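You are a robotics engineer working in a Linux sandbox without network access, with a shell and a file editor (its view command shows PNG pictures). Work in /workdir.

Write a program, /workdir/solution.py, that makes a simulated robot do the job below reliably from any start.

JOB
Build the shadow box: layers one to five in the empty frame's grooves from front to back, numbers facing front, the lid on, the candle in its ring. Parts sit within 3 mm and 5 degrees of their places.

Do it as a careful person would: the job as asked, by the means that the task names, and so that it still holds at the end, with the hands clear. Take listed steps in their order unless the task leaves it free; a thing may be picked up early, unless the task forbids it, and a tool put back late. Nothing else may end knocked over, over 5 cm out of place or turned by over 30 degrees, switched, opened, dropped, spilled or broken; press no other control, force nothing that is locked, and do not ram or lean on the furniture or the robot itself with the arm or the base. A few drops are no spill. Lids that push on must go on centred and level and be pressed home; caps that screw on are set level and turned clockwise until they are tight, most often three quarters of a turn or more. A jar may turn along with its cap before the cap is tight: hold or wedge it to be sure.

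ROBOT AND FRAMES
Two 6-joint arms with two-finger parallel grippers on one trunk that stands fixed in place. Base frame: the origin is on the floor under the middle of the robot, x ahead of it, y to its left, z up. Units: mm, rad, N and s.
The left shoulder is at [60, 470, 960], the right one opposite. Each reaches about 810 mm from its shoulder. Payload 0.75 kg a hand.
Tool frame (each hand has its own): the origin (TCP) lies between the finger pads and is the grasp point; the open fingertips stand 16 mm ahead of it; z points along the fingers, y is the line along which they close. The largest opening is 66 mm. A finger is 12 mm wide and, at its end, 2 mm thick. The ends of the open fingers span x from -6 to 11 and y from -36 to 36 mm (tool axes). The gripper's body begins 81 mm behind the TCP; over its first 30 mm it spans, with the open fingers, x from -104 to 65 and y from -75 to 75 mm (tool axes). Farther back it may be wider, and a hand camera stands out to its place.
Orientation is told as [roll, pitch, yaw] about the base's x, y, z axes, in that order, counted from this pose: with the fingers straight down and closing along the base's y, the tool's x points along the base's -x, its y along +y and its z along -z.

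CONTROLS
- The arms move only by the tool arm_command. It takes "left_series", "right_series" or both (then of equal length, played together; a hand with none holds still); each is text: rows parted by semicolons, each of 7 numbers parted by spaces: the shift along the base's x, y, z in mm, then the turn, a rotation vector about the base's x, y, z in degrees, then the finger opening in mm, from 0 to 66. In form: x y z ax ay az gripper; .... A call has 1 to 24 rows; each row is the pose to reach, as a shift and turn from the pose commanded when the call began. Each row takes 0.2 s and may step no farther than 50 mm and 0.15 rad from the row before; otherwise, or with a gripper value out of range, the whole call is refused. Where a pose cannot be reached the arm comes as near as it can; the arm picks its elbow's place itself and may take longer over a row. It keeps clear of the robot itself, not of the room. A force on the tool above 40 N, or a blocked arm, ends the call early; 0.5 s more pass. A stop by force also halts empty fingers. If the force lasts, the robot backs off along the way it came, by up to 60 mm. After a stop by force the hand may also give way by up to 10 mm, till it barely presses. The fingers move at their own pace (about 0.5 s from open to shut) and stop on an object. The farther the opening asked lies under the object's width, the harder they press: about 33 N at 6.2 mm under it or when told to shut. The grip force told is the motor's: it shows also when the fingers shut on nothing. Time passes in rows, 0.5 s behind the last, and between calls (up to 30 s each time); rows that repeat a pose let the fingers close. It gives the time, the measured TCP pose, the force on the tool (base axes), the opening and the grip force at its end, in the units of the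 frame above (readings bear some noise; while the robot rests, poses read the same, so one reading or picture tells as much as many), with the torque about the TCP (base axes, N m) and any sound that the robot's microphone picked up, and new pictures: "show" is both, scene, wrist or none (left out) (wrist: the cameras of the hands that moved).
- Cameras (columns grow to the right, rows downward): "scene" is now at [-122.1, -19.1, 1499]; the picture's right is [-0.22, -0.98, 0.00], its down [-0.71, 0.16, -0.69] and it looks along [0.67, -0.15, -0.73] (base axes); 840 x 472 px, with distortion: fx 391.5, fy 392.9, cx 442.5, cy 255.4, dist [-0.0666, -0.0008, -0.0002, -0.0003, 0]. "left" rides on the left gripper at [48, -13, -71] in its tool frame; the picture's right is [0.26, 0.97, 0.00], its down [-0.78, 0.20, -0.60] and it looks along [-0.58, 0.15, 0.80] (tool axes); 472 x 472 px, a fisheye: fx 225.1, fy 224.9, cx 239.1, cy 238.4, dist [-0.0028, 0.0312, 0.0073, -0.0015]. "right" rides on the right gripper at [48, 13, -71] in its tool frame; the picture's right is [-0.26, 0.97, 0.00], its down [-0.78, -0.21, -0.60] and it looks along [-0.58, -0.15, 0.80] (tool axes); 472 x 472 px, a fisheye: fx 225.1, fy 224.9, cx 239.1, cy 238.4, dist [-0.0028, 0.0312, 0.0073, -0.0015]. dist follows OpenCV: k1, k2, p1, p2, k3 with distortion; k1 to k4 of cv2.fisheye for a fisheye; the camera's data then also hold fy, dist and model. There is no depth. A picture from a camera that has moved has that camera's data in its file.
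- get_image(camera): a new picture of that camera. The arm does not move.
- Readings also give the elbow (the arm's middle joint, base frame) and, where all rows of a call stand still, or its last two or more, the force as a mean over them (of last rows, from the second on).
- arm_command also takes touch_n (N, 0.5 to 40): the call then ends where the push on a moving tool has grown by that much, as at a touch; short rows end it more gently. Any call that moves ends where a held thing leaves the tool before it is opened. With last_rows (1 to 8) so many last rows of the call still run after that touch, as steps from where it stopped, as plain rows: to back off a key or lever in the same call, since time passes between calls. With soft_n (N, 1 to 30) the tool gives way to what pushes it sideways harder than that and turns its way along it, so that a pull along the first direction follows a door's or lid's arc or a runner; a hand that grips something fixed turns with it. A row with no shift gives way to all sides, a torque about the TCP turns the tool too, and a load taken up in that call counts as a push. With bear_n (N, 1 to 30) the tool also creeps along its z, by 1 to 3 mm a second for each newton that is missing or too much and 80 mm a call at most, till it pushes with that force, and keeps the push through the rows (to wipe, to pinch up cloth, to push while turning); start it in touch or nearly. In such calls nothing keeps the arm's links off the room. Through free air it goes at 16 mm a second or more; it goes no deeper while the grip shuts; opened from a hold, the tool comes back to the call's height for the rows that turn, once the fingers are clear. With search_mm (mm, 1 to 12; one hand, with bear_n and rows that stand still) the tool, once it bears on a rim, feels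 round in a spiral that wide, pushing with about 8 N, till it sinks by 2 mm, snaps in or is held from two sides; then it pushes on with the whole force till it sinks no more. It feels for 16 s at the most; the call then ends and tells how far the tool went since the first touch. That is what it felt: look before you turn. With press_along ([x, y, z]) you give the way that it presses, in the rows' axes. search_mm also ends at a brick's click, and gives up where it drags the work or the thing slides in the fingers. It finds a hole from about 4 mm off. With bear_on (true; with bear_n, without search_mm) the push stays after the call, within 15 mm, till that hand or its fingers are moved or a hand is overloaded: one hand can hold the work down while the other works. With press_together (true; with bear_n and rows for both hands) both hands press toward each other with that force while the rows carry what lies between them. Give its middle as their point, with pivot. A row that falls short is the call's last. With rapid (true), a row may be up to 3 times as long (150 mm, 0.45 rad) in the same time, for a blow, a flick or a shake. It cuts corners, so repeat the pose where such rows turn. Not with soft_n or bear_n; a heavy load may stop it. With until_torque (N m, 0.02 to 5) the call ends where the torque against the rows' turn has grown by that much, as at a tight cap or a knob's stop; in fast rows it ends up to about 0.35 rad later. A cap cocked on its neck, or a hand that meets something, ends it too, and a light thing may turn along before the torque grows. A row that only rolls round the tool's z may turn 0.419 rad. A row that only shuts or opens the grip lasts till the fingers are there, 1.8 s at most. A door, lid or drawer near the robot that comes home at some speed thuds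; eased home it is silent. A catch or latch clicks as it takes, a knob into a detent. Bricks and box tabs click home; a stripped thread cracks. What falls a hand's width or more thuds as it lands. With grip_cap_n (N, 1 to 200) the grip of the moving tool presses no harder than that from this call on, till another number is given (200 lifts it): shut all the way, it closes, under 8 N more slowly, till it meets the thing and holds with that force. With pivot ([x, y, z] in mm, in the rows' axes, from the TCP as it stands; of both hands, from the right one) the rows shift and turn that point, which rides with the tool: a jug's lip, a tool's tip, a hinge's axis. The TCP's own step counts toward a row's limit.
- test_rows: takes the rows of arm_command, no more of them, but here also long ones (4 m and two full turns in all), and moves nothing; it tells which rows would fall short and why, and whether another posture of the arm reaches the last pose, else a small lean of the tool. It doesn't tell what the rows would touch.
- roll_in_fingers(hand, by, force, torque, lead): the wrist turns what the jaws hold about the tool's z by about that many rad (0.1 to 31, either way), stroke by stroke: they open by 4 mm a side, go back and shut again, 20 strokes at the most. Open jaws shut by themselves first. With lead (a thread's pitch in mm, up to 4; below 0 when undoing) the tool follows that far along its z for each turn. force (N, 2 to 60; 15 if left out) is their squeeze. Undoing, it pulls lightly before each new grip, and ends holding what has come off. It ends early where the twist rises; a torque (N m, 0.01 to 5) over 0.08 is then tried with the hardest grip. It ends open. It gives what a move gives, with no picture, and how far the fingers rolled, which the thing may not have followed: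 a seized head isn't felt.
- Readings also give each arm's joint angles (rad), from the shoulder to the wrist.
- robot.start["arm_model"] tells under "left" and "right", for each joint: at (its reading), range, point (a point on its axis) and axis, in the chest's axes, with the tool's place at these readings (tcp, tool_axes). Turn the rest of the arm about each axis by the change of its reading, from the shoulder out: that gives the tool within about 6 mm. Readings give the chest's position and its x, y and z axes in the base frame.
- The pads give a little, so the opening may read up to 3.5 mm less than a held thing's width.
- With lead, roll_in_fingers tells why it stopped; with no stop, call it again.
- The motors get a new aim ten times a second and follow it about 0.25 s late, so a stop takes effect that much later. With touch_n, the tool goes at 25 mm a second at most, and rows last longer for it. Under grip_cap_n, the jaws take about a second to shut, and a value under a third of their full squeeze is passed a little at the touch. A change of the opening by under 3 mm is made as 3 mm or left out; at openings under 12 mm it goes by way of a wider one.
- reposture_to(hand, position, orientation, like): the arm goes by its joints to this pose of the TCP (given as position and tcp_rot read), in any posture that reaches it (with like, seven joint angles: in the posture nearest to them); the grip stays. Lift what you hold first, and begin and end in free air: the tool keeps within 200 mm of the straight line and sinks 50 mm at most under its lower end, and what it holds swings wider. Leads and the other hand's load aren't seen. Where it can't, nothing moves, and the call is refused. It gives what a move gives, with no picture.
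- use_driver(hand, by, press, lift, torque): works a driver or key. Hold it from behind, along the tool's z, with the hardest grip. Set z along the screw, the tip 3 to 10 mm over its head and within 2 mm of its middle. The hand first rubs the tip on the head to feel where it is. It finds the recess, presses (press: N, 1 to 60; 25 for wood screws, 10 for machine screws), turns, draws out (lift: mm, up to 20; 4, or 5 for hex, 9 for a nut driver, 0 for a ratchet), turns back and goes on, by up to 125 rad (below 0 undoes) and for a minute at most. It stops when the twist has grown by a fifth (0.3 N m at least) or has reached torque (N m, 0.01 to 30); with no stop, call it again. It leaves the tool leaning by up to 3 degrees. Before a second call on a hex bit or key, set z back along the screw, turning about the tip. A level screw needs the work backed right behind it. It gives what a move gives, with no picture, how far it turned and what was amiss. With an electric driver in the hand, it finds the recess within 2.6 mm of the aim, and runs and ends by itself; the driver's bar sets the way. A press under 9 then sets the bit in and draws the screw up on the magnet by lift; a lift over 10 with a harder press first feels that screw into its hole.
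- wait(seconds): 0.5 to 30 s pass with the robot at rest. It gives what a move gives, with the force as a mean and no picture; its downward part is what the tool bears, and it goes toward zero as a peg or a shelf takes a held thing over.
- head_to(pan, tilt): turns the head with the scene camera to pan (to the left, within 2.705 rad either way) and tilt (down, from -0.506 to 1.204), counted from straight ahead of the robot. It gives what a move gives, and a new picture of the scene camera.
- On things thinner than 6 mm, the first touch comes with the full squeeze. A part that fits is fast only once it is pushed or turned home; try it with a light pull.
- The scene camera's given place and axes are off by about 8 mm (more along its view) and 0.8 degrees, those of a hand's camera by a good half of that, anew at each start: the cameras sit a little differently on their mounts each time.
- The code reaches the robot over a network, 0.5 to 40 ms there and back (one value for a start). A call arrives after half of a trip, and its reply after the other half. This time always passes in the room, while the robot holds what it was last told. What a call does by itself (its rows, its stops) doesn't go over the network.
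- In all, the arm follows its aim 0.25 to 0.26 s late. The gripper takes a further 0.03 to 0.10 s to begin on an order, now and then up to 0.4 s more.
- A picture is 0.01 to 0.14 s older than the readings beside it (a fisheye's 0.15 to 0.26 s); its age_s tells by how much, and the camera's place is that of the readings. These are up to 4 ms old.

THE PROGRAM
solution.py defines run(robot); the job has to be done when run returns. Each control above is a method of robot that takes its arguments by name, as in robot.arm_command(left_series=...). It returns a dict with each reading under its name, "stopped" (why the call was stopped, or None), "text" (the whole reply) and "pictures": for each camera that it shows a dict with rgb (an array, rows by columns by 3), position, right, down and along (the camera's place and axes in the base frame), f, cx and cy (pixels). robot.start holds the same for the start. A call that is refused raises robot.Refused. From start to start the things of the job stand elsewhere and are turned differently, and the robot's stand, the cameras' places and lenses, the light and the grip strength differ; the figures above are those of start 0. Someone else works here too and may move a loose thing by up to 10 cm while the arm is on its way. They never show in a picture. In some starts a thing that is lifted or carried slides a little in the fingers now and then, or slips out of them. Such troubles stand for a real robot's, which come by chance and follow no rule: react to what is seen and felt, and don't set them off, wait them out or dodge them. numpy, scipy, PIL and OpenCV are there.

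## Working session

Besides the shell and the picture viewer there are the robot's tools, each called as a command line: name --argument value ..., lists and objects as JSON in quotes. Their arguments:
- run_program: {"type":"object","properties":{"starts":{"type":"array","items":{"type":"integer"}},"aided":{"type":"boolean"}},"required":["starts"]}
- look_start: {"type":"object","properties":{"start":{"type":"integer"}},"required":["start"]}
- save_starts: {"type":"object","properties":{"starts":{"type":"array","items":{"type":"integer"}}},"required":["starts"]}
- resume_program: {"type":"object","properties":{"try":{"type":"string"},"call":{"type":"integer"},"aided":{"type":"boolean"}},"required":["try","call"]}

Start 0 reads:
time: 0.0
left_position: [284.6, 44.7, 1040.3]
left_tcp_rot: [0.014, 0.007, -0.003]
left_contact_force: [1.9, -0.7, 1.1]
left_wrist_torque: [0.01, -0.03, 0.0]
left_grip_width: 66.0
left_grip_force: 0.1
left_joint angles: [1.086, 0.461, 0.0, 0.984, 0.0, 1.714, 1.08]
left_elbow: [147.0, 304.9, 1202.0]
right_position: [293.5, -197.1, 1112.7]
right_tcp_rot: [-0.012, 0.009, 0.002]
right_contact_force: [0.5, -0.4, 1.0]
right_wrist_torque: [0.03, -0.01, 0.02]
right_grip_width: 66.0
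right_grip_force: 0.0
right_joint angles: [0.864, 0.026, 0.0, 1.365, 0.0, 1.768, 0.86]
right_elbow: [104.1, -419.0, 1258.1]
chest position: [-0.0, -0.1, 959.9]
chest axes: [[1.0, 0.0, 0.0], [0.0, 1.0, 0.0], [0.0, 0.0, 1.0]]
head pan, tilt: [-0.222, 0.815]
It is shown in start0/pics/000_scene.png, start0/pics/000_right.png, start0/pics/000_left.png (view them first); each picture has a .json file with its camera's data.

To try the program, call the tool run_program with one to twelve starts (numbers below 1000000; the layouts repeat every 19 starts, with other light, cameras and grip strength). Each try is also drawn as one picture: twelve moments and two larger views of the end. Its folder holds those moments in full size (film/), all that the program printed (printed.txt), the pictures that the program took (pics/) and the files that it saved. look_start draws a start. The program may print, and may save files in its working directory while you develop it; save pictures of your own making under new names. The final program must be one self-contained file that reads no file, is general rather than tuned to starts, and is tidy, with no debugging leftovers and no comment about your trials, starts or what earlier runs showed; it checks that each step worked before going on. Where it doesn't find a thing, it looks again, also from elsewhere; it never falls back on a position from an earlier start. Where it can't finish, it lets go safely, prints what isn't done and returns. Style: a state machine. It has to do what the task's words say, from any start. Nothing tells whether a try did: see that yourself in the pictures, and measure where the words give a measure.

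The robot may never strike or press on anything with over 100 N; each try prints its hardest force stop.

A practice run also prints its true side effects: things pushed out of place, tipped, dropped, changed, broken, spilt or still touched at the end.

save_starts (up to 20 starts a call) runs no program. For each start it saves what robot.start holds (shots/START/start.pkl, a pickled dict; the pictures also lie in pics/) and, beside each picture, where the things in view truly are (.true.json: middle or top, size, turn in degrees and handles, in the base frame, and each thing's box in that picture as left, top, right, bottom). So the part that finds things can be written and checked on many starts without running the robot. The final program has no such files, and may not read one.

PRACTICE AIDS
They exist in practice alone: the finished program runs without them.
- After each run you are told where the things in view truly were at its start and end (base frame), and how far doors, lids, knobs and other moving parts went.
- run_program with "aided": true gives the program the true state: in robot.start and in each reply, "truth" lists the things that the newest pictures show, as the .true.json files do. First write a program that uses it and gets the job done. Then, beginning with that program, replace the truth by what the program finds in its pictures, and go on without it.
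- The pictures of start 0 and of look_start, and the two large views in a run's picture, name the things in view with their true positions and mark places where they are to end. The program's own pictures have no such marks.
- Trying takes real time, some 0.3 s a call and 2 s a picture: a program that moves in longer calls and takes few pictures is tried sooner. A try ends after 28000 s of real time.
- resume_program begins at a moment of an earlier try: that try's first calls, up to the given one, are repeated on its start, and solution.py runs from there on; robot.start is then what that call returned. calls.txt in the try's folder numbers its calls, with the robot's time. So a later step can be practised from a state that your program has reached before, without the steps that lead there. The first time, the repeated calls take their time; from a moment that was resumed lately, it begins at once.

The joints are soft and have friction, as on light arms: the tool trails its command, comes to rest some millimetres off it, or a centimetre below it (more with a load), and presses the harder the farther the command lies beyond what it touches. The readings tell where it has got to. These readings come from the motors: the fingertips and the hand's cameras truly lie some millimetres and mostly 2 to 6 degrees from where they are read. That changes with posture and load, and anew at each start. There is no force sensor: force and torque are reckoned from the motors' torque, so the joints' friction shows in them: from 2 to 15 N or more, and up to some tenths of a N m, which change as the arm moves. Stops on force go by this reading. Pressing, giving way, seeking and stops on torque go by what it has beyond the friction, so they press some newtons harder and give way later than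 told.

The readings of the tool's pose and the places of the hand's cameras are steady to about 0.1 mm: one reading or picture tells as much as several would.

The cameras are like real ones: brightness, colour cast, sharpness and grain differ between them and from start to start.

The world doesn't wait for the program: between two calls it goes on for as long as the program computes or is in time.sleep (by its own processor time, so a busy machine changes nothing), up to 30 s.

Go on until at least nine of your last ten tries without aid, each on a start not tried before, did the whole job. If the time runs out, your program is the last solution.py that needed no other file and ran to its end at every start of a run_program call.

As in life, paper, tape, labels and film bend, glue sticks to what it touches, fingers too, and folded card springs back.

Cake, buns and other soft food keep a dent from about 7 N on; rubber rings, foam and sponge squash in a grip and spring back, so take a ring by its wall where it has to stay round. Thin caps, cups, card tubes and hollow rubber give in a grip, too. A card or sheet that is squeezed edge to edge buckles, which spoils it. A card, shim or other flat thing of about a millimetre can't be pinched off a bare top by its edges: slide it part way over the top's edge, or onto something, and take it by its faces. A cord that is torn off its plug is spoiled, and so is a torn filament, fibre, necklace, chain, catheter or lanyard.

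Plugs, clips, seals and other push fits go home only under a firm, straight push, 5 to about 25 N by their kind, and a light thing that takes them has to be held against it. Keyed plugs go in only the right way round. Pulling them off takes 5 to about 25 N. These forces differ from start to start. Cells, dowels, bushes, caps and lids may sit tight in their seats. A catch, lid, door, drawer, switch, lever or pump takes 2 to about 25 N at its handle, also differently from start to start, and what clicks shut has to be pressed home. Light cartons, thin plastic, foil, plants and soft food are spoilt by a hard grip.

```bash
cd /workdir; ls -laR . | head -50; for f in start0/pics/*.json; do echo $f; cat $f; echo; done; nproc; free -g; python3 -c "import cv2, scipy, numpy; print(cv2.__version__, scipy.__version__, numpy.__version__)"; python3 --version; pip list 2>/dev/null
```

```text
.:
total 16
drwxr-xr-x  4 agent agent 4096 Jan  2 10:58 .
drwxr-xr-x 22 root  root  4096 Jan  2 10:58 ..
drwxr-xr-x  2 agent agent 4096 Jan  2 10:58 pics
drwxr-xr-x  3 agent agent 4096 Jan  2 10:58 start0

./pics:
total 8
drwxr-xr-x 2 agent agent 4096 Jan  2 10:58 .
drwxr-xr-x 4 agent agent 4096 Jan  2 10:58 ..

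./start0:
total 12
drwxr-xr-x 3 agent agent 4096 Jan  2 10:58 .
drwxr-xr-x 4 agent agent 4096 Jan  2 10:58 ..
drwxr-xr-x 2 agent agent 4096 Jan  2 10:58 pics

./start0/pics:
total 1280
drwxr-xr-x 2 agent agent   4096 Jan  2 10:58 .
drwxr-xr-x 3 agent agent   4096 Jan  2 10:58 ..
-rw-r--r-- 1 agent agent    272 Jan  1  1970 000_left.json
-rw-r--r-- 1 agent agent 313033 Jan  1  1970 000_left.png
-rw-r--r-- 1 agent agent    274 Jan  1  1970 000_right.json
-rw-r--r-- 1 agent agent 320956 Jan  1  1970 000_right.png
-rw-r--r-- 1 agent agent    278 Jan  1  1970 000_scene.json
-rw-r--r-- 1 agent agent 650650 Jan  1  1970 000_scene.png
start0/pics/000_left.json
{"position": [236.4, 30.7, 1112.0], "right": [-0.2516, 0.9677, 0.0145], "down": [0.7816, 0.1944, 0.5927], "along": [0.5708, 0.1605, -0.8053], "f": 225.1, "cx": 239.1, "cy": 238.4, "fy": 224.9, "dist": [-0.0028, 0.0312, 0.0073, -0.0015], "model": "fisheye", "age_s": 0.252}
start0/pics/000_right.json
{"position": [244.8, -183.6, 1182.5], "right": [0.2539, 0.9671, -0.0152], "down": [0.7821, -0.196, 0.5914], "along": [0.569, -0.1621, -0.8062], "f": 225.1, "cx": 239.1, "cy": 238.4, "fy": 224.9, "dist": [-0.0028, 0.0312, 0.0073, -0.0015], "model": "fisheye", "age_s": 0.234}
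start0/pics/000_scene.json
{"position": [-122.1, -19.1, 1499.0], "right": [-0.2191, -0.9757, 0.0], "down": [-0.7103, 0.1595, -0.6856], "along": [0.6689, -0.1502, -0.728], "f": 391.5, "cx": 442.5, "cy": 255.4, "fy": 392.9, "dist": [-0.0666, -0.0008, -0.0002, -0.0003, 0], "model": "radial", "age_s": 0.048}
2
               total        used        free      shared  buff/cache   available
Mem:               3           0           3           0           0           3
Swap:              0           0           0
4.12.0 1.16.1 2.3.5
Python 3.13.15
```

View /workdir/start0/pics/000_scene.png

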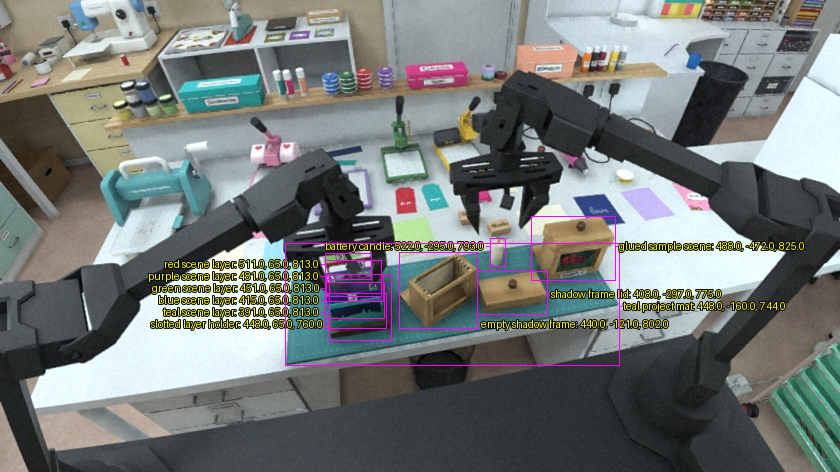

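View /workdir/start0/pics/000_right.png

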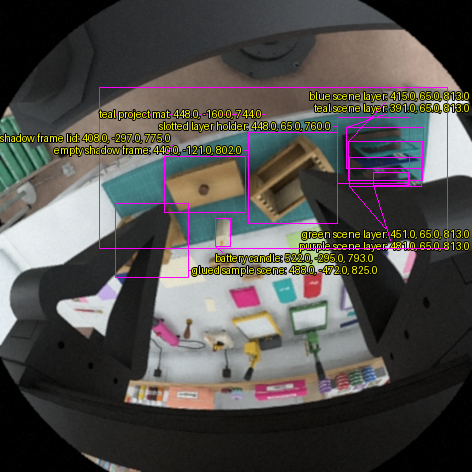

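View /workdir/start0/pics/000_left.png

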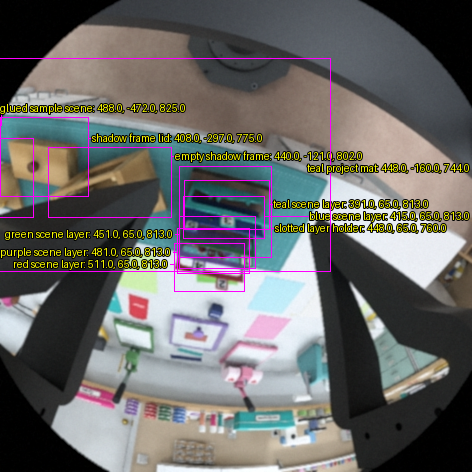

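save_starts --starts '[0,1,2,3,4,5,6,7,8,9,10,11,12,13,14,15,16,17,18]'

```text
shots/0: start.pkl, pics/000_scene.true.json, pics/000_right.true.json, pics/000_left.true.json
shots/1: start.pkl, pics/000_scene.true.json, pics/000_right.true.json, pics/000_left.true.json
shots/2: start.pkl, pics/000_scene.true.json, pics/000_right.true.json, pics/000_left.true.json
shots/3: start.pkl, pics/000_scene.true.json, pics/000_right.true.json, pics/000_left.true.json
shots/4: start.pkl, pics/000_scene.true.json, pics/000_right.true.json, pics/000_left.true.json
shots/5: start.pkl, pics/000_scene.true.json, pics/000_right.true.json, pics/000_left.true.json
shots/6: start.pkl, pics/000_scene.true.json, pics/000_right.true.json, pics/000_left.true.json
shots/7: start.pkl, pics/000_scene.true.json, pics/000_right.true.json, pics/000_left.true.json
shots/8: start.pkl, pics/000_scene.true.json, pics/000_right.true.json, pics/000_left.true.json
shots/9: start.pkl, pics/000_scene.true.json, pics/000_right.true.json, pics/000_left.true.json
shots/10: start.pkl, pics/000_scene.true.json, pics/000_right.true.json, pics/000_left.true.json
shots/11: start.pkl, pics/000_scene.true.json, pics/000_right.true.json, pics/000_left.true.json
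shots/12: start.pkl, pics/000_scene.true.json, pics/000_right.true.json, pics/000_left.true.json
shots/13: start.pkl, pics/000_scene.true.json, pics/000_right.true.json, pics/000_left.true.json
shots/14: start.pkl, pics/000_scene.true.json, pics/000_right.true.json, pics/000_left.true.json
shots/15: start.pkl, pics/000_scene.true.json, pics/000_right.true.json, pics/000_left.true.json
shots/16: start.pkl, pics/000_scene.true.json, pics/000_right.true.json, pics/000_left.true.json
shots/17: start.pkl, pics/000_scene.true.json, pics/000_right.true.json, pics/000_left.true.json
shots/18: start.pkl, pics/000_scene.true.json, pics/000_right.true.json, pics/000_left.true.json
```

look_start --start 1

```text
time: 0.0
left_position: [333.5, 114.4, 988.2]
left_tcp_rot: [0.014, 0.01, -0.003]
left_contact_force: [-0.3, -0.6, -0.6]
left_wrist_torque: [0.0, 0.02, 0.02]
left_grip_width: 66.1
left_grip_force: 0.0
left_joint angles: [0.915, 0.332, 0.0, 1.36, 0.0, 1.466, 0.911]
left_elbow: [154.0, 348.2, 1224.0]
right_position: [367.6, -196.9, 1018.6]
right_tcp_rot: [-0.012, 0.012, 0.003]
right_contact_force: [0.2, 1.2, 0.6]
right_wrist_torque: [0.03, 0.01, 0.0]
right_grip_width: 66.1
right_grip_force: 0.1
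right_joint angles: [0.726, 0.194, 0.0, 1.461, -0.002, 1.506, 0.721]
right_elbow: [146.8, -393.2, 1242.9]
chest position: [-0.2, -0.1, 960.0]
chest axes: [[1.0, -0.0004, 0.0], [0.0004, 1.0, 0.0], [0.0, 0.0, 1.0]]
head pan, tilt: [-0.358, 0.88]
pictures: runs/002_start1/pics/000_scene.png, runs/002_start1/pics/000_right.png, runs/002_start1/pics/000_left.png
```

```bash
cd /workdir; ls -R shots/0; cat shots/0/pics/000_scene.true.json; echo; python3 -c "
import pickle
d=pickle.load(open('shots/0/start.pkl','rb'))
for k,v in d.items():
    if k=='pictures':
        for c,p in v.items():
            print(c,{kk:(vv if kk!='rgb' else vv.shape) for kk,vv in p.items()})
    else: print(k,':',v)
"
```

```text
shots/0:
pics
start.pkl

shots/0/pics:
000_left.json
000_left.png
000_left.true.json
000_right.json
000_right.png
000_right.true.json
000_scene.json
000_scene.png
000_scene.true.json
{"time_s": 0.0, "things": [{"name": "empty shadow frame", "centre": [440.0, -121.0, 802.0], "size": [140.0, 115.0, 106.0], "yaw": -64.0, "tilt": 0, "foot_top_z": [749.0, 855.0], "box": [399, 252, 477, 328]}, {"name": "green scene layer", "centre": [451.0, 65.0, 813.0], "size": [118.0, 2.0, 113.0], "yaw": -90.0, "tilt": 3, "foot_top_z": [757.0, 870.0], "box": [326, 274, 383, 301]}, {"name": "red scene layer", "centre": [511.0, 65.0, 813.0], "size": [118.0, 2.0, 113.0], "yaw": -90.0, "tilt": 3, "foot_top_z": [757.0, 870.0], "box": [325, 253, 371, 279]}, {"name": "teal scene layer", "centre": [391.0, 65.0, 813.0], "size": [118.0, 2.0, 113.0], "yaw": -90.0, "tilt": 3, "foot_top_z": [757.0, 870.0], "box": [325, 293, 386, 328]}, {"name": "purple scene layer", "centre": [481.0, 65.0, 813.0], "size": [118.0, 2.0, 113.0], "yaw": -90.0, "tilt": 3, "foot_top_z": [757.0, 870.0], "box": [325, 260, 381, 296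]}, {"name": "blue scene layer", "centre": [415.0, 65.0, 813.0], "size": [118.0, 2.0, 113.0], "yaw": -90.0, "tilt": 3, "foot_top_z": [757.0, 870.0], "box": [325, 282, 384, 318]}, {"name": "shadow frame lid", "centre": [408.0, -297.0, 775.0], "size": [148.0, 74.0, 53.0], "yaw": -90.0, "tilt": 0, "foot_top_z": [749.0, 802.0], "box": [477, 271, 547, 314]}, {"name": "battery candle", "centre": [522.0, -295.0, 793.0], "size": [30.0, 30.0, 88.0], "yaw": -176.0, "tilt": 0, "foot_top_z": [749.0, 837.0], "box": [490, 238, 505, 266]}, {"name": "slotted layer holder", "centre": [448.0, 65.0, 760.0], "size": [132.0, 150.0, 22.0], "yaw": -90.0, "tilt": 0, "foot_top_z": [749.0, 771.0], "box": [329, 274, 391, 340]}, {"name": "teal project mat", "centre": [448.0, -160.0, 744.0], "size": [780.0, 235.0, 9.0], "yaw": -90.0, "tilt": 0, "foot_top_z": [740.0, 749.0], "box": [285, 243, 619, 365]}, {"name": "glued sample scene", "centre": [488.0, -472.0, 825.0], "size": [148.0, 119.0, 152.0], "yaw": -90.0, "tilt": 0, "foot_top_z": [749.0, 901.0], "box": [531, 216, 615, 280]}]}
stopped : None
text : time: 0.0
left_position: [284.6, 44.7, 1040.3]
left_tcp_rot: [0.014, 0.007, -0.003]
left_contact_force: [1.9, -0.7, 1.1]
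left_wrist_torque: [0.01, -0.03, 0.0]
left_grip_width: 66.0
left_grip_force: 0.1
left_joint angles: [1.086, 0.461, 0.0, 0.984, 0.0, 1.714, 1.08]
left_elbow: [147.0, 304.9, 1202.0]
right_position: [293.5, -197.1, 1112.7]
right_tcp_rot: [-0.012, 0.009, 0.002]
right_contact_force: [0.5, -0.4, 1.0]
right_wrist_torque: [0.03, -0.01, 0.02]
right_grip_width: 66.0
right_grip_force: 0.0
right_joint angles: [0.864, 0.026, 0.0, 1.365, 0.0, 1.768, 0.86]
right_elbow: [104.1, -419.0, 1258.1]
chest position: [-0.0, -0.1, 959.9]
chest axes: [[1.0, 0.0, 0.0], [0.0, 1.0, 0.0], [0.0, 0.0, 1.0]]
head pan, tilt: [-0.222, 0.815]
time : 0.0
left_position : [284.6, 44.7, 1040.3]
left_tcp_rot : [0.014, 0.007, -0.003]
left_contact_force : [1.9, -0.7, 1.1]
left_wrist_torque : [0.01, -0.03, 0.0]
left_grip_width : 66.0
left_grip_force : 0.1
left_joint angles : [1.086, 0.461, 0.0, 0.984, 0.0, 1.714, 1.08]
left_elbow : [147.0, 304.9, 1202.0]
right_position : [293.5, -197.1, 1112.7]
right_tcp_rot : [-0.012, 0.009, 0.002]
right_contact_force : [0.5, -0.4, 1.0]
right_wrist_torque : [0.03, -0.01, 0.02]
right_grip_width : 66.0
right_grip_force : 0.0
right_joint angles : [0.864, 0.026, 0.0, 1.365, 0.0, 1.768, 0.86]
right_elbow : [104.1, -419.0, 1258.1]
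chest position : [-0.0, -0.1, 959.9]
chest axes : [[1.0, 0.0, 0.0], [0.0, 1.0, 0.0], [0.0, 0.0, 1.0]]
head pan, tilt : [-0.222, 0.815]
scene {'position': array([-122.1,  -19.1, 1499. ]), 'right': array([-0.2191, -0.9757,  0.    ]), 'down': array([-0.7103,  0.1595, -0.6856]), 'along': array([ 0.6689, -0.1502, -0.728 ]), 'f': 391.5, 'cx': 442.5, 'cy': 255.4, 'fy': 392.9, 'dist': array([-0.0666, -0.0008, -0.0002, -0.0003,  0.    ]), 'model': 'radial', 'age_s': 0.048, 'rgb': (472, 840, 3)}
right {'position': array([ 244.8, -183.6, 1182.5]), 'right': array([ 0.2539,  0.9671, -0.0152]), 'down': array([ 0.7821, -0.196 ,  0.5914]), 'along': array([ 0.569 , -0.1621, -0.8062]), 'f': 225.1, 'cx': 239.1, 'cy': 238.4, 'fy': 224.9, 'dist': array([-0.0028,  0.0312,  0.0073, -0.0015]), 'model': 'fisheye', 'age_s': 0.234, 'rgb': (472, 472, 3)}
left {'position': array([ 236.4,   30.7, 1112. ]), 'right': array([-0.2516,  0.9677,  0.0145]), 'down': array([0.7816, 0.1944, 0.5927]), 'along': array([ 0.5708,  0.1605, -0.8053]), 'f': 225.1, 'cx': 239.1, 'cy': 238.4, 'fy': 224.9, 'dist': array([-0.0028,  0.0312,  0.0073, -0.0015]), 'model': 'fisheye', 'age_s': 0.252, 'rgb': (472, 472, 3)}
arm_model : {'left': {'at': [1.08507, 0.46077, 0.0, 0.98454, 0.00052, 1.71304, 1.08036], 'range': [[-3.05433, 3.05433], [-1.81514, 1.22173], [0.0, 0.0], [0.03491, 3.10669], [-3.05433, 3.05433], [-1.8326, 2.19911], [-3.05433, 3.05433]], 'point': [[60.0, 470.0, -48.1], [60.0, 470.0, 0.0], [60.0, 470.0, 0.0], [147.2, 304.9, 242.2], [239.8, 129.4, 267.3], [286.1, 41.7, 279.8], [285.3, 43.2, 175.1]], 'axis': [[0.0, 0.0, -1.0], [0.8843, 0.4669, 0.0], [0.0, 0.0, 0.0], [0.8843, 0.4669, 0.0], [-0.4632, 0.8774, -0.1253], [0.8844, 0.4668, -0.0005], [0.0082, -0.0145, 0.9999]], 'slides': [False, False, False, False, False,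 False, False], 'tcp': [284.6, 44.6, 80.1], 'tool_axes': [[-1.0, 0.004, 0.0074], [0.0041, 0.9999, 0.0144], [-0.0074, 0.0145, -0.9999]]}, 'right': {'at': [0.86359, 0.02531, 0.0, 1.36432, 0.00017, 1.76715, 0.8601], 'range': [[-3.05433, 3.05433], [-1.81514, 1.22173], [0.0, 0.0], [0.03491, 3.10669], [-3.05433, 3.05433], [-1.8326, 2.19911], [-3.05433, 3.05433]], 'point': [[60.0, -470.0, -48.0], [60.0, -470.0, 0.0], [60.0, -470.0, 0.0], [103.6, -419.0, 298.4], [231.4, -269.4, 334.4], [295.3, -194.7, 352.4], [294.3, -195.9, 247.7]], 'axis': [[0.0, 0.0, 1.0], [-0.7602, 0.6497, 0.0], [0.0, 0.0, 0.0], [-0.7602, 0.6497, 0.0], [0.6391, 0.7477, 0.1802], [-0.7602, 0.6497, 0.0001], [-0.01, -0.0115, -0.9999]], 'slides': [False, False, False, False, False, False, False], 'tcp': [293.4, -197.0, 152.7], 'tool_axes': [[-1.0, -0.0026, 0.0092], [-0.0027, 0.9999, -0.0115], [-0.0092, -0.0115, -0.9999]]}}
```

View /workdir/runs/002_start1/pics/000_scene.png

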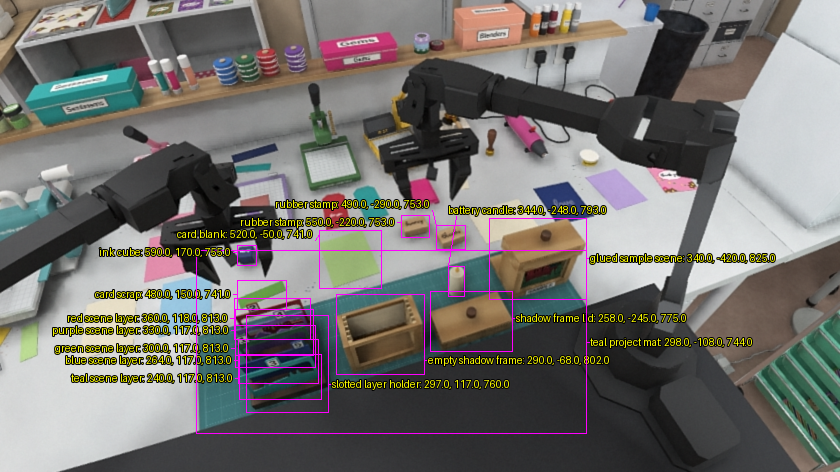

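```bash
cd /workdir; cat > tab.py <<'E'
import json,pickle,sys
for s in range(19):
    th={}
    for c in ['scene','left','right']:
        for t in json.load(open(f'shots/{s}/pics/000_{c}.true.json'))['things']:
            th[t['name']]=t
    d=pickle.load(open(f'shots/{s}/start.pkl','rb'))
    print('== start',s,d['left_position'],d['right_position'],d['head pan, tilt'],d['chest position'],d['pictures']['scene']['position'],d['pictures']['scene']['f'],d['pictures']['left']['f'])
    for n in sorted(th):
        t=th[n]
        if any(k in n for k in ['layer','frame','candle','mat','sample']):
            print('   %-24s'%n,t['centre'],t['size'],t['yaw'],t['tilt'],t['foot_top_z'],{k:v for k,v in t.items() if k not in ['name','centre','size','yaw','tilt','foot_top_z','box']})
E
python3 tab.py
```

```text
== start 0 [284.6, 44.7, 1040.3] [293.5, -197.1, 1112.7] [-0.222, 0.815] [-0.0, -0.1, 959.9] [-122.1  -19.1 1499. ] 391.5 225.1
   battery candle           [522.0, -295.0, 793.0] [30.0, 30.0, 88.0] -176.0 0 [749.0, 837.0] {}
   blue scene layer         [415.0, 65.0, 813.0] [118.0, 2.0, 113.0] -90.0 3 [757.0, 870.0] {}
   empty shadow frame       [440.0, -121.0, 802.0] [140.0, 115.0, 106.0] -64.0 0 [749.0, 855.0] {}
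   glued sample scene       [488.0, -472.0, 825.0] [148.0, 119.0, 152.0] -90.0 0 [749.0, 901.0] {}
   green scene layer        [451.0, 65.0, 813.0] [118.0, 2.0, 113.0] -90.0 3 [757.0, 870.0] {}
   purple scene layer       [481.0, 65.0, 813.0] [118.0, 2.0, 113.0] -90.0 3 [757.0, 870.0] {}
   red scene layer          [511.0, 65.0, 813.0] [118.0, 2.0, 113.0] -90.0 3 [757.0, 870.0] {}
   shadow frame lid         [408.0, -297.0, 775.0] [148.0, 74.0, 53.0] -90.0 0 [749.0, 802.0] {}
   slotted layer holder     [448.0, 65.0, 760.0] [132.0, 150.0, 22.0] -90.0 0 [749.0, 771.0] {}
   teal project mat         [448.0, -160.0, 744.0] [780.0, 235.0, 9.0] -90.0 0 [740.0, 749.0] {}
   teal scene layer         [391.0, 65.0, 813.0] [118.0, 2.0, 113.0] -90.0 3 [757.0, 870.0] {}
== start 1 [333.5, 114.4, 988.2] [367.6, -196.9, 1018.6] [-0.358, 0.88] [-0.2, -0.1, 960.0] [-128.9  -29.2 1493.5] 420.6 225.1
   battery candle           [344.0, -248.0, 793.0] [30.0, 30.0, 88.0] -52.0 0 [749.0, 837.0] {}
   blue scene layer         [264.0, 117.0, 813.0] [118.0, 2.0, 113.0] -90.0 3 [757.0, 870.0] {}
   empty shadow frame       [290.0, -68.0, 802.0] [140.0, 115.0, 106.0] -90.0 0 [749.0, 855.0] {}
   glued sample scene       [340.0, -420.0, 825.0] [148.0, 119.0, 152.0] -90.0 0 [749.0, 901.0] {}
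   green scene layer        [300.0, 117.0, 813.0] [118.0, 2.0, 113.0] -90.0 3 [757.0, 870.0] {}
   purple scene layer       [330.0, 117.0, 813.0] [118.0, 2.0, 113.0] -90.0 3 [757.0, 870.0] {}
   red scene layer          [360.0, 118.0, 813.0] [118.0, 2.0, 113.0] -90.0 3 [757.0, 870.0] {}
   shadow frame lid         [258.0, -245.0, 775.0] [148.0, 74.0, 53.0] -90.0 0 [749.0, 802.0] {}
   slotted layer holder     [297.0, 117.0, 760.0] [132.0, 150.0, 22.0] -90.0 0 [749.0, 771.0] {}
   teal project mat         [298.0, -108.0, 744.0] [780.0, 235.0, 9.0] -90.0 0 [740.0, 749.0] {}
   teal scene layer         [240.0, 117.0, 813.0] [118.0, 2.0, 113.0] -90.0 3 [757.0, 870.0] {}
== start 2 [405.8, 440.1, 1090.9] [287.5, 8.3, 987.5] [0.148, 1.002] [0.2, 0.1, 960.0] [-132.6   11.1 1483.8] 413.1 225.1
   battery candle           [342.0, -112.0, 793.0] [30.0, 30.0, 88.0] -163.0 0 [749.0, 837.0] {}
   blue scene layer         [266.0, 243.0, 813.0] [118.0, 2.0, 113.0] -91.0 3 [757.0, 870.0] {}
   empty shadow frame       [296.0, 96.0, 802.0] [140.0, 115.0, 106.0] -173.0 0 [749.0, 855.0] {}
   glued sample scene       [333.0, -294.0, 825.0] [148.0, 119.0, 152.0] -91.0 0 [749.0, 901.0] {}
   green scene layer        [301.0, 243.0, 813.0] [118.0, 2.0, 113.0] -91.0 3 [757.0, 870.0] {}
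   purple scene layer       [331.0, 243.0, 813.0] [118.0, 2.0, 113.0] -91.0 3 [757.0, 870.0] {}
   red scene layer          [361.0, 242.0, 813.0] [118.0, 2.0, 113.0] -91.0 3 [757.0, 870.0] {}
   shadow frame lid         [255.0, -119.0, 775.0] [148.0, 74.0, 53.0] -91.0 0 [749.0, 802.0] {}
   slotted layer holder     [298.0, 243.0, 760.0] [132.0, 150.0, 22.0] -91.0 0 [749.0, 771.0] {}
   teal project mat         [296.0, 18.0, 744.0] [780.0, 235.0, 9.0] -91.0 0 [740.0, 749.0] {}
   teal scene layer         [241.0, 244.0, 813.0] [118.0, 2.0, 113.0] -91.0 3 [757.0, 870.0] {}
== start 3 [346.9, 60.9, 989.1] [292.2, -199.6, 1106.0] [-0.225, 0.85] [-0.2, -0.1, 960.2] [-124.1  -18.9 1496.1] 398.0 225.1
   battery candle           [405.0, -298.0, 793.0] [30.0, 30.0, 88.0] -179.0 0 [749.0, 837.0] {}
   blue scene layer         [316.0, 62.0, 813.0] [118.0, 2.0, 113.0] -89.0 3 [757.0, 870.0] {}
   empty shadow frame       [318.0, -117.0, 802.0] [140.0, 115.0, 106.0] 133.0 0 [749.0, 855.0] {}
   glued sample scene       [395.0, -474.0, 825.0] [148.0, 119.0, 152.0] -89.0 0 [749.0, 901.0] {}
   green scene layer        [351.0, 63.0, 813.0] [118.0, 2.0, 113.0] -89.0 3 [757.0, 870.0] {}
   purple scene layer       [381.0, 63.0, 813.0] [118.0, 2.0, 113.0] -89.0 3 [757.0, 870.0] {}
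   red scene layer          [411.0, 63.0, 813.0] [118.0, 2.0, 113.0] -89.0 3 [757.0, 870.0] {}
   shadow frame lid         [312.0, -300.0, 775.0] [148.0, 74.0, 53.0] -89.0 0 [749.0, 802.0] {}
   slotted layer holder     [348.0, 63.0, 760.0] [132.0, 150.0, 22.0] -89.0 0 [749.0, 771.0] {}
   teal project mat         [351.0, -162.0, 744.0] [780.0, 235.0, 9.0] -89.0 0 [740.0, 749.0] {}
   teal scene layer         [291.0, 62.0, 813.0] [118.0, 2.0, 113.0] -89.0 3 [757.0, 870.0] {}
== start 4 [357.7, 215.7, 1065.2] [278.5, -72.9, 1049.0] [0.059, 0.997] [-0.1, 0.0, 960.1] [-131.6    4.5 1484.2] 462.1 225.1
   battery candle           [455.0, -134.0, 793.0] [30.0, 30.0, 88.0] 179.0 0 [749.0, 837.0] {}
   blue scene layer         [366.0, 212.0, 813.0] [118.0, 2.0, 113.0] -91.0 3 [757.0, 870.0] {}
   empty shadow frame       [369.0, 41.0, 802.0] [140.0, 115.0, 106.0] 99.0 0 [749.0, 855.0] {}
   glued sample scene       [433.0, -326.0, 825.0] [148.0, 119.0, 152.0] -91.0 0 [749.0, 901.0] {}
   green scene layer        [401.0, 212.0, 813.0] [118.0, 2.0, 113.0] -91.0 3 [757.0, 870.0] {}
   purple scene layer       [431.0, 211.0, 813.0] [118.0, 2.0, 113.0] -91.0 3 [757.0, 870.0] {}
   red scene layer          [461.0, 211.0, 813.0] [118.0, 2.0, 113.0] -91.0 3 [757.0, 870.0] {}
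   shadow frame lid         [354.0, -150.0, 775.0] [148.0, 74.0, 53.0] -91.0 0 [749.0, 802.0] {}
   slotted layer holder     [398.0, 212.0, 760.0] [132.0, 150.0, 22.0] -91.0 0 [749.0, 771.0] {}
   teal project mat         [396.0, -13.0, 744.0] [780.0, 235.0, 9.0] -91.0 0 [740.0, 749.0] {}
   teal scene layer         [341.0, 212.0, 813.0] [118.0, 2.0, 113.0] -91.0 3 [757.0, 870.0] {}
== start 5 [407.4, 265.5, 1022.8] [339.7, -94.4, 1027.5] [-0.264, 0.885] [0.1, -0.0, 960.1] [-126.9  -21.5 1493.1] 380.7 225.1
   battery candle           [421.0, -131.0, 793.0] [30.0, 30.0, 88.0] 1.0 0 [749.0, 837.0] {}
   blue scene layer         [315.0, 215.0, 813.0] [118.0, 2.0, 113.0] -90.0 3 [757.0, 870.0] {}
   empty shadow frame       [342.0, 28.0, 802.0] [140.0, 115.0, 106.0] 164.0 0 [749.0, 855.0] {}
   glued sample scene       [388.0, -322.0, 825.0] [148.0, 119.0, 152.0] -90.0 0 [749.0, 901.0] {}
   green scene layer        [351.0, 215.0, 813.0] [118.0, 2.0, 113.0] -90.0 3 [757.0, 870.0] {}
   purple scene layer       [381.0, 215.0, 813.0] [118.0, 2.0, 113.0] -90.0 3 [757.0, 870.0] {}
   red scene layer          [411.0, 215.0, 813.0] [118.0, 2.0, 113.0] -90.0 3 [757.0, 870.0] {}
   shadow frame lid         [308.0, -147.0, 775.0] [148.0, 74.0, 53.0] -90.0 0 [749.0, 802.0] {}
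   slotted layer holder     [348.0, 215.0, 760.0] [132.0, 150.0, 22.0] -90.0 0 [749.0, 771.0] {}
   teal project mat         [348.0, -10.0, 744.0] [780.0, 235.0, 9.0] -90.0 0 [740.0, 749.0] {}
   teal scene layer         [291.0, 215.0, 813.0] [118.0, 2.0, 113.0] -90.0 3 [757.0, 870.0] {}
== start 6 [350.9, 25.5, 986.9] [410.2, -394.8, 1067.9] [-0.068, 0.869] [-0.0, -0.2, 960.1] [-123.3   -5.7 1494.4] 454.9 225.1
   battery candle           [406.0, -293.0, 793.0] [30.0, 30.0, 88.0] -179.0 0 [749.0, 837.0] {}
   blue scene layer         [308.0, 51.0, 813.0] [118.0, 2.0, 113.0] -89.0 3 [757.0, 870.0] {}
   empty shadow frame       [336.0, -134.0, 802.0] [140.0, 115.0, 106.0] -89.0 0 [749.0, 855.0] {}
   glued sample scene       [390.0, -485.0, 825.0] [148.0, 119.0, 152.0] -89.0 0 [749.0, 901.0] {}
   green scene layer        [344.0, 51.0, 813.0] [118.0, 2.0, 113.0] -89.0 3 [757.0, 870.0] {}
   purple scene layer       [373.0, 52.0, 813.0] [118.0, 2.0, 113.0] -89.0 3 [757.0, 870.0] {}
   red scene layer          [404.0, 52.0, 813.0] [118.0, 2.0, 113.0] -89.0 3 [757.0, 870.0] {}
   shadow frame lid         [307.0, -311.0, 775.0] [148.0, 74.0, 53.0] -89.0 0 [749.0, 802.0] {}
   slotted layer holder     [341.0, 51.0, 760.0] [132.0, 150.0, 22.0] -89.0 0 [749.0, 771.0] {}
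   teal project mat         [344.0, -174.0, 744.0] [780.0, 235.0, 9.0] -89.0 0 [740.0, 749.0] {}
   teal scene layer         [283.0, 50.0, 813.0] [118.0, 2.0, 113.0] -89.0 3 [757.0, 870.0] {}
== start 7 [342.2, 85.6, 1025.0] [333.4, -252.0, 1062.3] [-0.202, 1.096] [0.1, 0.1, 960.1] [-140.3  -13.6 1477.1] 413.3 225.1
   battery candle           [456.0, -270.0, 793.0] [30.0, 30.0, 88.0] -180.0 0 [749.0, 837.0] {}
   blue scene layer         [363.0, 74.0, 813.0] [118.0, 2.0, 113.0] -90.0 3 [757.0, 870.0] {}
   empty shadow frame       [388.0, -111.0, 802.0] [140.0, 115.0, 106.0] -90.0 0 [749.0, 855.0] {}
   glued sample scene       [437.0, -462.0, 825.0] [148.0, 119.0, 152.0] -90.0 0 [749.0, 901.0] {}
   green scene layer        [398.0, 74.0, 813.0] [118.0, 2.0, 113.0] -90.0 3 [757.0, 870.0] {}
   purple scene layer       [428.0, 75.0, 813.0] [118.0, 2.0, 113.0] -90.0 3 [757.0, 870.0] {}
   red scene layer          [458.0, 75.0, 813.0] [118.0, 2.0, 113.0] -90.0 3 [757.0, 870.0] {}
   shadow frame lid         [356.0, -288.0, 775.0] [148.0, 74.0, 53.0] -90.0 0 [749.0, 802.0] {}
   slotted layer holder     [395.0, 74.0, 760.0] [132.0, 150.0, 22.0] -90.0 0 [749.0, 771.0] {}
   teal project mat         [396.0, -151.0, 744.0] [780.0, 235.0, 9.0] -90.0 0 [740.0, 749.0] {}
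   teal scene layer         [338.0, 74.0, 813.0] [118.0, 2.0, 113.0] -90.0 3 [757.0, 870.0] {}
== start 8 [439.8, 402.8, 1065.7] [352.1, -20.9, 1007.5] [0.084, 0.937] [0.0, 0.1, 959.9] [-127.7    6.8 1488.8] 393.1 225.1
   battery candle           [362.0, -94.0, 793.0] [30.0, 30.0, 88.0] -179.0 0 [749.0, 837.0] {}
   blue scene layer         [266.0, 250.0, 813.0] [118.0, 2.0, 113.0] -89.0 3 [757.0, 870.0] {}
   empty shadow frame       [293.0, 65.0, 802.0] [140.0, 115.0, 106.0] -89.0 0 [749.0, 855.0] {}
   glued sample scene       [344.0, -286.0, 825.0] [148.0, 119.0, 152.0] -89.0 0 [749.0, 901.0] {}
   green scene layer        [302.0, 250.0, 813.0] [118.0, 2.0, 113.0] -89.0 3 [757.0, 870.0] {}
   purple scene layer       [331.0, 251.0, 813.0] [118.0, 2.0, 113.0] -89.0 3 [757.0, 870.0] {}
   red scene layer          [362.0, 251.0, 813.0] [118.0, 2.0, 113.0] -89.0 3 [757.0, 870.0] {}
   shadow frame lid         [262.0, -112.0, 775.0] [148.0, 74.0, 53.0] -89.0 0 [749.0, 802.0] {}
   slotted layer holder     [299.0, 250.0, 760.0] [132.0, 150.0, 22.0] -89.0 0 [749.0, 771.0] {}
   teal project mat         [301.0, 25.0, 744.0] [780.0, 235.0, 9.0] -89.0 0 [740.0, 749.0] {}
   teal scene layer         [241.0, 250.0, 813.0] [118.0, 2.0, 113.0] -89.0 3 [757.0, 870.0] {}
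== start 9 [336.3, 372.7, 1022.4] [286.2, 32.2, 986.2] [-0.066, 1.026] [0.0, -0.2, 960.0] [-133.7   -4.8 1482. ] 396.8 225.1
   battery candle           [361.0, -23.0, 793.0] [30.0, 30.0, 88.0] -180.0 0 [749.0, 837.0] {}
   blue scene layer         [265.0, 321.0, 813.0] [118.0, 2.0, 113.0] -90.0 3 [757.0, 870.0] {}
   empty shadow frame       [292.0, 136.0, 802.0] [140.0, 115.0, 106.0] -90.0 0 [749.0, 855.0] {}
   glued sample scene       [343.0, -215.0, 825.0] [148.0, 119.0, 152.0] -90.0 0 [749.0, 901.0] {}
   green scene layer        [301.0, 322.0, 813.0] [118.0, 2.0, 113.0] -90.0 3 [757.0, 870.0] {}
   purple scene layer       [331.0, 322.0, 813.0] [118.0, 2.0, 113.0] -90.0 3 [757.0, 870.0] {}
   red scene layer          [361.0, 322.0, 813.0] [118.0, 2.0, 113.0] -90.0 3 [757.0, 870.0] {}
   shadow frame lid         [261.0, -41.0, 775.0] [148.0, 74.0, 53.0] -90.0 0 [749.0, 802.0] {}
   slotted layer holder     [298.0, 322.0, 760.0] [132.0, 150.0, 22.0] -90.0 0 [749.0, 771.0] {}
   teal project mat         [300.0, 97.0, 744.0] [780.0, 235.0, 9.0] -90.0 0 [740.0, 749.0] {}
   teal scene layer         [241.0, 321.0, 813.0] [118.0, 2.0, 113.0] -90.0 3 [757.0, 870.0] {}
== start 10 [329.3, 126.2, 988.7] [370.2, -191.5, 1025.1] [0.185, 0.906] [-0.0, -0.1, 960.1] [-126.6   15.1 1491.3] 417.5 225.1
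   battery candle           [411.0, -216.0, 793.0] [30.0, 30.0, 88.0] -179.0 0 [749.0, 837.0] {}
   blue scene layer         [314.0, 128.0, 813.0] [118.0, 2.0, 113.0] -89.0 3 [757.0, 870.0] {}
   empty shadow frame       [341.0, -56.0, 802.0] [140.0, 115.0, 106.0] -89.0 0 [749.0, 855.0] {}
   glued sample scene       [393.0, -408.0, 825.0] [148.0, 119.0, 152.0] -89.0 0 [749.0, 901.0] {}
   green scene layer        [349.0, 129.0, 813.0] [118.0, 2.0, 113.0] -89.0 3 [757.0, 870.0] {}
   purple scene layer       [379.0, 129.0, 813.0] [118.0, 2.0, 113.0] -89.0 3 [757.0, 870.0] {}
   red scene layer          [409.0, 129.0, 813.0] [118.0, 2.0, 113.0] -89.0 3 [757.0, 870.0] {}
   shadow frame lid         [311.0, -234.0, 775.0] [148.0, 74.0, 53.0] -89.0 0 [749.0, 802.0] {}
   slotted layer holder     [346.0, 129.0, 760.0] [132.0, 150.0, 22.0] -89.0 0 [749.0, 771.0] {}
   teal project mat         [349.0, -96.0, 744.0] [780.0, 235.0, 9.0] -89.0 0 [740.0, 749.0] {}
   teal scene layer         [289.0, 128.0, 813.0] [118.0, 2.0, 113.0] -89.0 3 [757.0, 870.0] {}
== start 11 [364.3, 203.3, 1039.2] [328.9, -126.1, 988.5] [-0.101, 0.84] [0.1, 0.2, 960.0] [-121.7   -8.7 1496.9] 398.0 225.1
   battery candle           [360.0, -189.0, 793.0] [30.0, 30.0, 88.0] 179.0 0 [749.0, 837.0] {}
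   blue scene layer         [271.0, 157.0, 813.0] [118.0, 2.0, 113.0] -91.0 3 [757.0, 870.0] {}
   empty shadow frame       [294.0, -28.0, 802.0] [140.0, 115.0, 106.0] -91.0 0 [749.0, 855.0] {}
   glued sample scene       [339.0, -380.0, 825.0] [148.0, 119.0, 152.0] -91.0 0 [749.0, 901.0] {}
   green scene layer        [307.0, 157.0, 813.0] [118.0, 2.0, 113.0] -91.0 3 [757.0, 870.0] {}
   purple scene layer       [337.0, 157.0, 813.0] [118.0, 2.0, 113.0] -91.0 3 [757.0, 870.0] {}
   red scene layer          [367.0, 156.0, 813.0] [118.0, 2.0, 113.0] -91.0 3 [757.0, 870.0] {}
   shadow frame lid         [260.0, -205.0, 775.0] [148.0, 74.0, 53.0] -91.0 0 [749.0, 802.0] {}
   slotted layer holder     [304.0, 157.0, 760.0] [132.0, 150.0, 22.0] -91.0 0 [749.0, 771.0] {}
   teal project mat         [302.0, -68.0, 744.0] [780.0, 235.0, 9.0] -91.0 0 [740.0, 749.0] {}
   teal scene layer         [247.0, 158.0, 813.0] [118.0, 2.0, 113.0] -91.0 3 [757.0, 870.0] {}
== start 12 [318.3, 152.1, 1063.1] [311.5, -166.1, 1051.5] [0.094, 0.845] [0.1, -0.1, 960.2] [-122.     8.1 1496.4] 427.8 225.1
   battery candle           [360.0, -194.0, 793.0] [30.0, 30.0, 88.0] -179.0 0 [749.0, 837.0] {}
   blue scene layer         [262.0, 149.0, 813.0] [118.0, 2.0, 113.0] -89.0 3 [757.0, 870.0] {}
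   empty shadow frame       [290.0, -35.0, 802.0] [140.0, 115.0, 106.0] -89.0 0 [749.0, 855.0] {}
   glued sample scene       [344.0, -386.0, 825.0] [148.0, 119.0, 152.0] -89.0 0 [749.0, 901.0] {}
   green scene layer        [298.0, 150.0, 813.0] [118.0, 2.0, 113.0] -89.0 3 [757.0, 870.0] {}
   purple scene layer       [328.0, 150.0, 813.0] [118.0, 2.0, 113.0] -89.0 3 [757.0, 870.0] {}
   red scene layer          [358.0, 151.0, 813.0] [118.0, 2.0, 113.0] -89.0 3 [757.0, 870.0] {}
   shadow frame lid         [260.0, -213.0, 775.0] [148.0, 74.0, 53.0] -89.0 0 [749.0, 802.0] {}
   slotted layer holder     [295.0, 150.0, 760.0] [132.0, 150.0, 22.0] -89.0 0 [749.0, 771.0] {}
   teal project mat         [298.0, -75.0, 744.0] [780.0, 235.0, 9.0] -89.0 0 [740.0, 749.0] {}
   teal scene layer         [238.0, 149.0, 813.0] [118.0, 2.0, 113.0] -89.0 3 [757.0, 870.0] {}
== start 13 [284.5, 49.3, 1045.6] [374.5, -181.8, 1012.7] [-0.387, 1.086] [0.1, -0.0, 960.0] [-143.2  -26.  1477.8] 449.7 225.1
   battery candle           [455.0, -253.0, 793.0] [30.0, 30.0, 88.0] -179.0 0 [749.0, 837.0] {}
   blue scene layer         [357.0, 90.0, 813.0] [118.0, 2.0, 113.0] -89.0 3 [757.0, 870.0] {}
   empty shadow frame       [385.0, -94.0, 802.0] [140.0, 115.0, 106.0] -89.0 0 [749.0, 855.0] {}
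   glued sample scene       [439.0, -445.0, 825.0] [148.0, 119.0, 152.0] -89.0 0 [749.0, 901.0] {}
   green scene layer        [392.0, 91.0, 813.0] [118.0, 2.0, 113.0] -89.0 3 [757.0, 870.0] {}
   purple scene layer       [422.0, 91.0, 813.0] [118.0, 2.0, 113.0] -89.0 3 [757.0, 870.0] {}
   red scene layer          [452.0, 92.0, 813.0] [118.0, 2.0, 113.0] -89.0 3 [757.0, 870.0] {}
   shadow frame lid         [355.0, -272.0, 775.0] [148.0, 74.0, 53.0] -89.0 0 [749.0, 802.0] {}
   slotted layer holder     [389.0, 91.0, 760.0] [132.0, 150.0, 22.0] -89.0 0 [749.0, 771.0] {}
   teal project mat         [393.0, -134.0, 744.0] [780.0, 235.0, 9.0] -89.0 0 [740.0, 749.0] {}
   teal scene layer         [332.0, 90.0, 813.0] [118.0, 2.0, 113.0] -89.0 3 [757.0, 870.0] {}
== start 14 [410.4, 290.4, 1011.5] [345.2, -71.0, 988.9] [0.113, 1.049] [0.0, -0.0, 960.0] [-135.7    8.1 1480.5] 432.0 225.1
   battery candle           [412.0, -161.0, 793.0] [30.0, 30.0, 88.0] -180.0 0 [749.0, 837.0] {}
   blue scene layer         [317.0, 183.0, 813.0] [118.0, 2.0, 113.0] -90.0 3 [757.0, 870.0] {}
   empty shadow frame       [341.0, 6.0, 802.0] [140.0, 115.0, 106.0] 148.0 0 [749.0, 855.0] {}
   glued sample scene       [394.0, -353.0, 825.0] [148.0, 119.0, 152.0] -90.0 0 [749.0, 901.0] {}
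   green scene layer        [353.0, 184.0, 813.0] [118.0, 2.0, 113.0] -90.0 3 [757.0, 870.0] {}
   purple scene layer       [383.0, 184.0, 813.0] [118.0, 2.0, 113.0] -90.0 3 [757.0, 870.0] {}
   red scene layer          [413.0, 184.0, 813.0] [118.0, 2.0, 113.0] -90.0 3 [757.0, 870.0] {}
   shadow frame lid         [312.0, -179.0, 775.0] [148.0, 74.0, 53.0] -90.0 0 [749.0, 802.0] {}
   slotted layer holder     [350.0, 184.0, 760.0] [132.0, 150.0, 22.0] -90.0 0 [749.0, 771.0] {}
   teal project mat         [351.0, -41.0, 744.0] [780.0, 235.0, 9.0] -90.0 0 [740.0, 749.0] {}
   teal scene layer         [293.0, 183.0, 813.0] [118.0, 2.0, 113.0] -90.0 3 [757.0, 870.0] {}
== start 15 [322.1, 143.4, 1049.6] [339.7, -92.3, 988.8] [-0.119, 0.841] [0.1, 0.3, 959.9] [-122.   -10.1 1496.7] 468.5 225.1
   battery candle           [403.0, -183.0, 793.0] [30.0, 30.0, 88.0] 180.0 0 [749.0, 837.0] {}
   blue scene layer         [312.0, 163.0, 813.0] [118.0, 2.0, 113.0] -90.0 3 [757.0, 870.0] {}
   empty shadow frame       [316.0, -7.0, 802.0] [140.0, 115.0, 106.0] 136.0 0 [749.0, 855.0] {}
   glued sample scene       [382.0, -375.0, 825.0] [148.0, 119.0, 152.0] -90.0 0 [749.0, 901.0] {}
   green scene layer        [347.0, 162.0, 813.0] [118.0, 2.0, 113.0] -90.0 3 [757.0, 870.0] {}
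   purple scene layer       [377.0, 162.0, 813.0] [118.0, 2.0, 113.0] -90.0 3 [757.0, 870.0] {}
   red scene layer          [407.0, 162.0, 813.0] [118.0, 2.0, 113.0] -90.0 3 [757.0, 870.0] {}
   shadow frame lid         [302.0, -199.0, 775.0] [148.0, 74.0, 53.0] -90.0 0 [749.0, 802.0] {}
   slotted layer holder     [344.0, 162.0, 760.0] [132.0, 150.0, 22.0] -90.0 0 [749.0, 771.0] {}
   teal project mat         [343.0, -63.0, 744.0] [780.0, 235.0, 9.0] -90.0 0 [740.0, 749.0] {}
   teal scene layer         [287.0, 163.0, 813.0] [118.0, 2.0, 113.0] -90.0 3 [757.0, 870.0] {}
== start 16 [425.1, 298.0, 1037.6] [279.3, -70.3, 1049.6] [-0.255, 0.949] [-0.1, 0.0, 960.0] [-130.7  -19.8 1487.9] 379.1 225.1
   battery candle           [408.0, -130.0, 793.0] [30.0, 30.0, 88.0] 180.0 0 [749.0, 837.0] {}
   blue scene layer         [315.0, 215.0, 813.0] [118.0, 2.0, 113.0] -90.0 3 [757.0, 870.0] {}
   empty shadow frame       [341.0, 30.0, 802.0] [140.0, 115.0, 106.0] -90.0 0 [749.0, 855.0] {}
   glued sample scene       [388.0, -322.0, 825.0] [148.0, 119.0, 152.0] -90.0 0 [749.0, 901.0] {}
   green scene layer        [351.0, 215.0, 813.0] [118.0, 2.0, 113.0] -90.0 3 [757.0, 870.0] {}
   purple scene layer       [381.0, 215.0, 813.0] [118.0, 2.0, 113.0] -90.0 3 [757.0, 870.0] {}
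   red scene layer          [411.0, 215.0, 813.0] [118.0, 2.0, 113.0] -90.0 3 [757.0, 870.0] {}
   shadow frame lid         [308.0, -147.0, 775.0] [148.0, 74.0, 53.0] -90.0 0 [749.0, 802.0] {}
   slotted layer holder     [348.0, 215.0, 760.0] [132.0, 150.0, 22.0] -90.0 0 [749.0, 771.0] {}
   teal project mat         [348.0, -10.0, 744.0] [780.0, 235.0, 9.0] -90.0 0 [740.0, 749.0] {}
   teal scene layer         [291.0, 215.0, 813.0] [118.0, 2.0, 113.0] -90.0 3 [757.0, 870.0] {}
== start 17 [386.9, 252.0, 1026.9] [338.8, -96.4, 1033.6] [-0.002, 0.953] [-0.1, 0.1, 959.9] [-1.2840e+02 -1.0000e-01  1.4877e+03] 406.4 225.1
   battery candle           [403.0, -167.0, 793.0] [30.0, 30.0, 88.0] 179.0 0 [749.0, 837.0] {}
   blue scene layer         [317.0, 179.0, 813.0] [118.0, 2.0, 113.0] -91.0 3 [757.0, 870.0] {}
   empty shadow frame       [296.0, -17.0, 802.0] [140.0, 115.0, 106.0] 94.0 0 [749.0, 855.0] {}
   glued sample scene       [380.0, -359.0, 825.0] [148.0, 119.0, 152.0] -91.0 0 [749.0, 901.0] {}
   green scene layer        [352.0, 179.0, 813.0] [118.0, 2.0, 113.0] -91.0 3 [757.0, 870.0] {}
   purple scene layer       [382.0, 178.0, 813.0] [118.0, 2.0, 113.0] -91.0 3 [757.0, 870.0] {}
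   red scene layer          [412.0, 178.0, 813.0] [118.0, 2.0, 113.0] -91.0 3 [757.0, 870.0] {}
   shadow frame lid         [303.0, -182.0, 775.0] [148.0, 74.0, 53.0] -91.0 0 [749.0, 802.0] {}
   slotted layer holder     [349.0, 179.0, 760.0] [132.0, 150.0, 22.0] -91.0 0 [749.0, 771.0] {}
   teal project mat         [345.0, -46.0, 744.0] [780.0, 235.0, 9.0] -91.0 0 [740.0, 749.0] {}
   teal scene layer         [292.0, 180.0, 813.0] [118.0, 2.0, 113.0] -91.0 3 [757.0, 870.0] {}
== start 18 [348.2, 50.9, 1025.0] [308.3, -171.9, 1057.7] [-0.134, 0.874] [-0.1, -0.1, 959.9] [-124.1  -11.2 1493.9] 382.6 225.1
   battery candle           [371.0, -232.0, 793.0] [30.0, 30.0, 88.0] 152.0 0 [749.0, 837.0] {}
   blue scene layer         [267.0, 101.0, 813.0] [118.0, 2.0, 113.0] -91.0 3 [757.0, 870.0] {}
   empty shadow frame       [289.0, -102.0, 802.0] [140.0, 115.0, 106.0] -171.0 0 [749.0, 855.0] {}
   glued sample scene       [334.0, -437.0, 825.0] [148.0, 119.0, 152.0] -91.0 0 [749.0, 901.0] {}
   green scene layer        [303.0, 101.0, 813.0] [118.0, 2.0, 113.0] -91.0 3 [757.0, 870.0] {}
   purple scene layer       [333.0, 100.0, 813.0] [118.0, 2.0, 113.0] -91.0 3 [757.0, 870.0] {}
   red scene layer          [363.0, 100.0, 813.0] [118.0, 2.0, 113.0] -91.0 3 [757.0, 870.0] {}
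   shadow frame lid         [255.0, -261.0, 775.0] [148.0, 74.0, 53.0] -91.0 0 [749.0, 802.0] {}
   slotted layer holder     [300.0, 101.0, 760.0] [132.0, 150.0, 22.0] -91.0 0 [749.0, 771.0] {}
   teal project mat         [297.0, -124.0, 744.0] [780.0, 235.0, 9.0] -91.0 0 [740.0, 749.0] {}
   teal scene layer         [242.0, 101.0, 813.0] [118.0, 2.0, 113.0] -91.0 3 [757.0, 870.0] {}
```

```bash
cd /workdir; mkdir -p v; cat > crop.py <<'E'
import sys,cv2,numpy as np
# crop.py in out x0 y0 x1 y1 scale
a=sys.argv
im=cv2.imread(a[1]); x0,y0,x1,y1=map(int,a[3:7]); s=float(a[7])
cv2.imwrite(a[2],cv2.resize(im[y0:y1,x0:x1],None,fx=s,fy=s,interpolation=cv2.INTER_CUBIC))
E
python3 crop.py shots/1/pics/000_scene.png v/a.png 220 200 600 430 4
python3 crop.py shots/1/pics/000_left.png v/b.png 0 0 472 472 2.5
python3 crop.py shots/1/pics/000_right.png v/c.png 0 0 472 472 2.5

```

```text
(no output)
```

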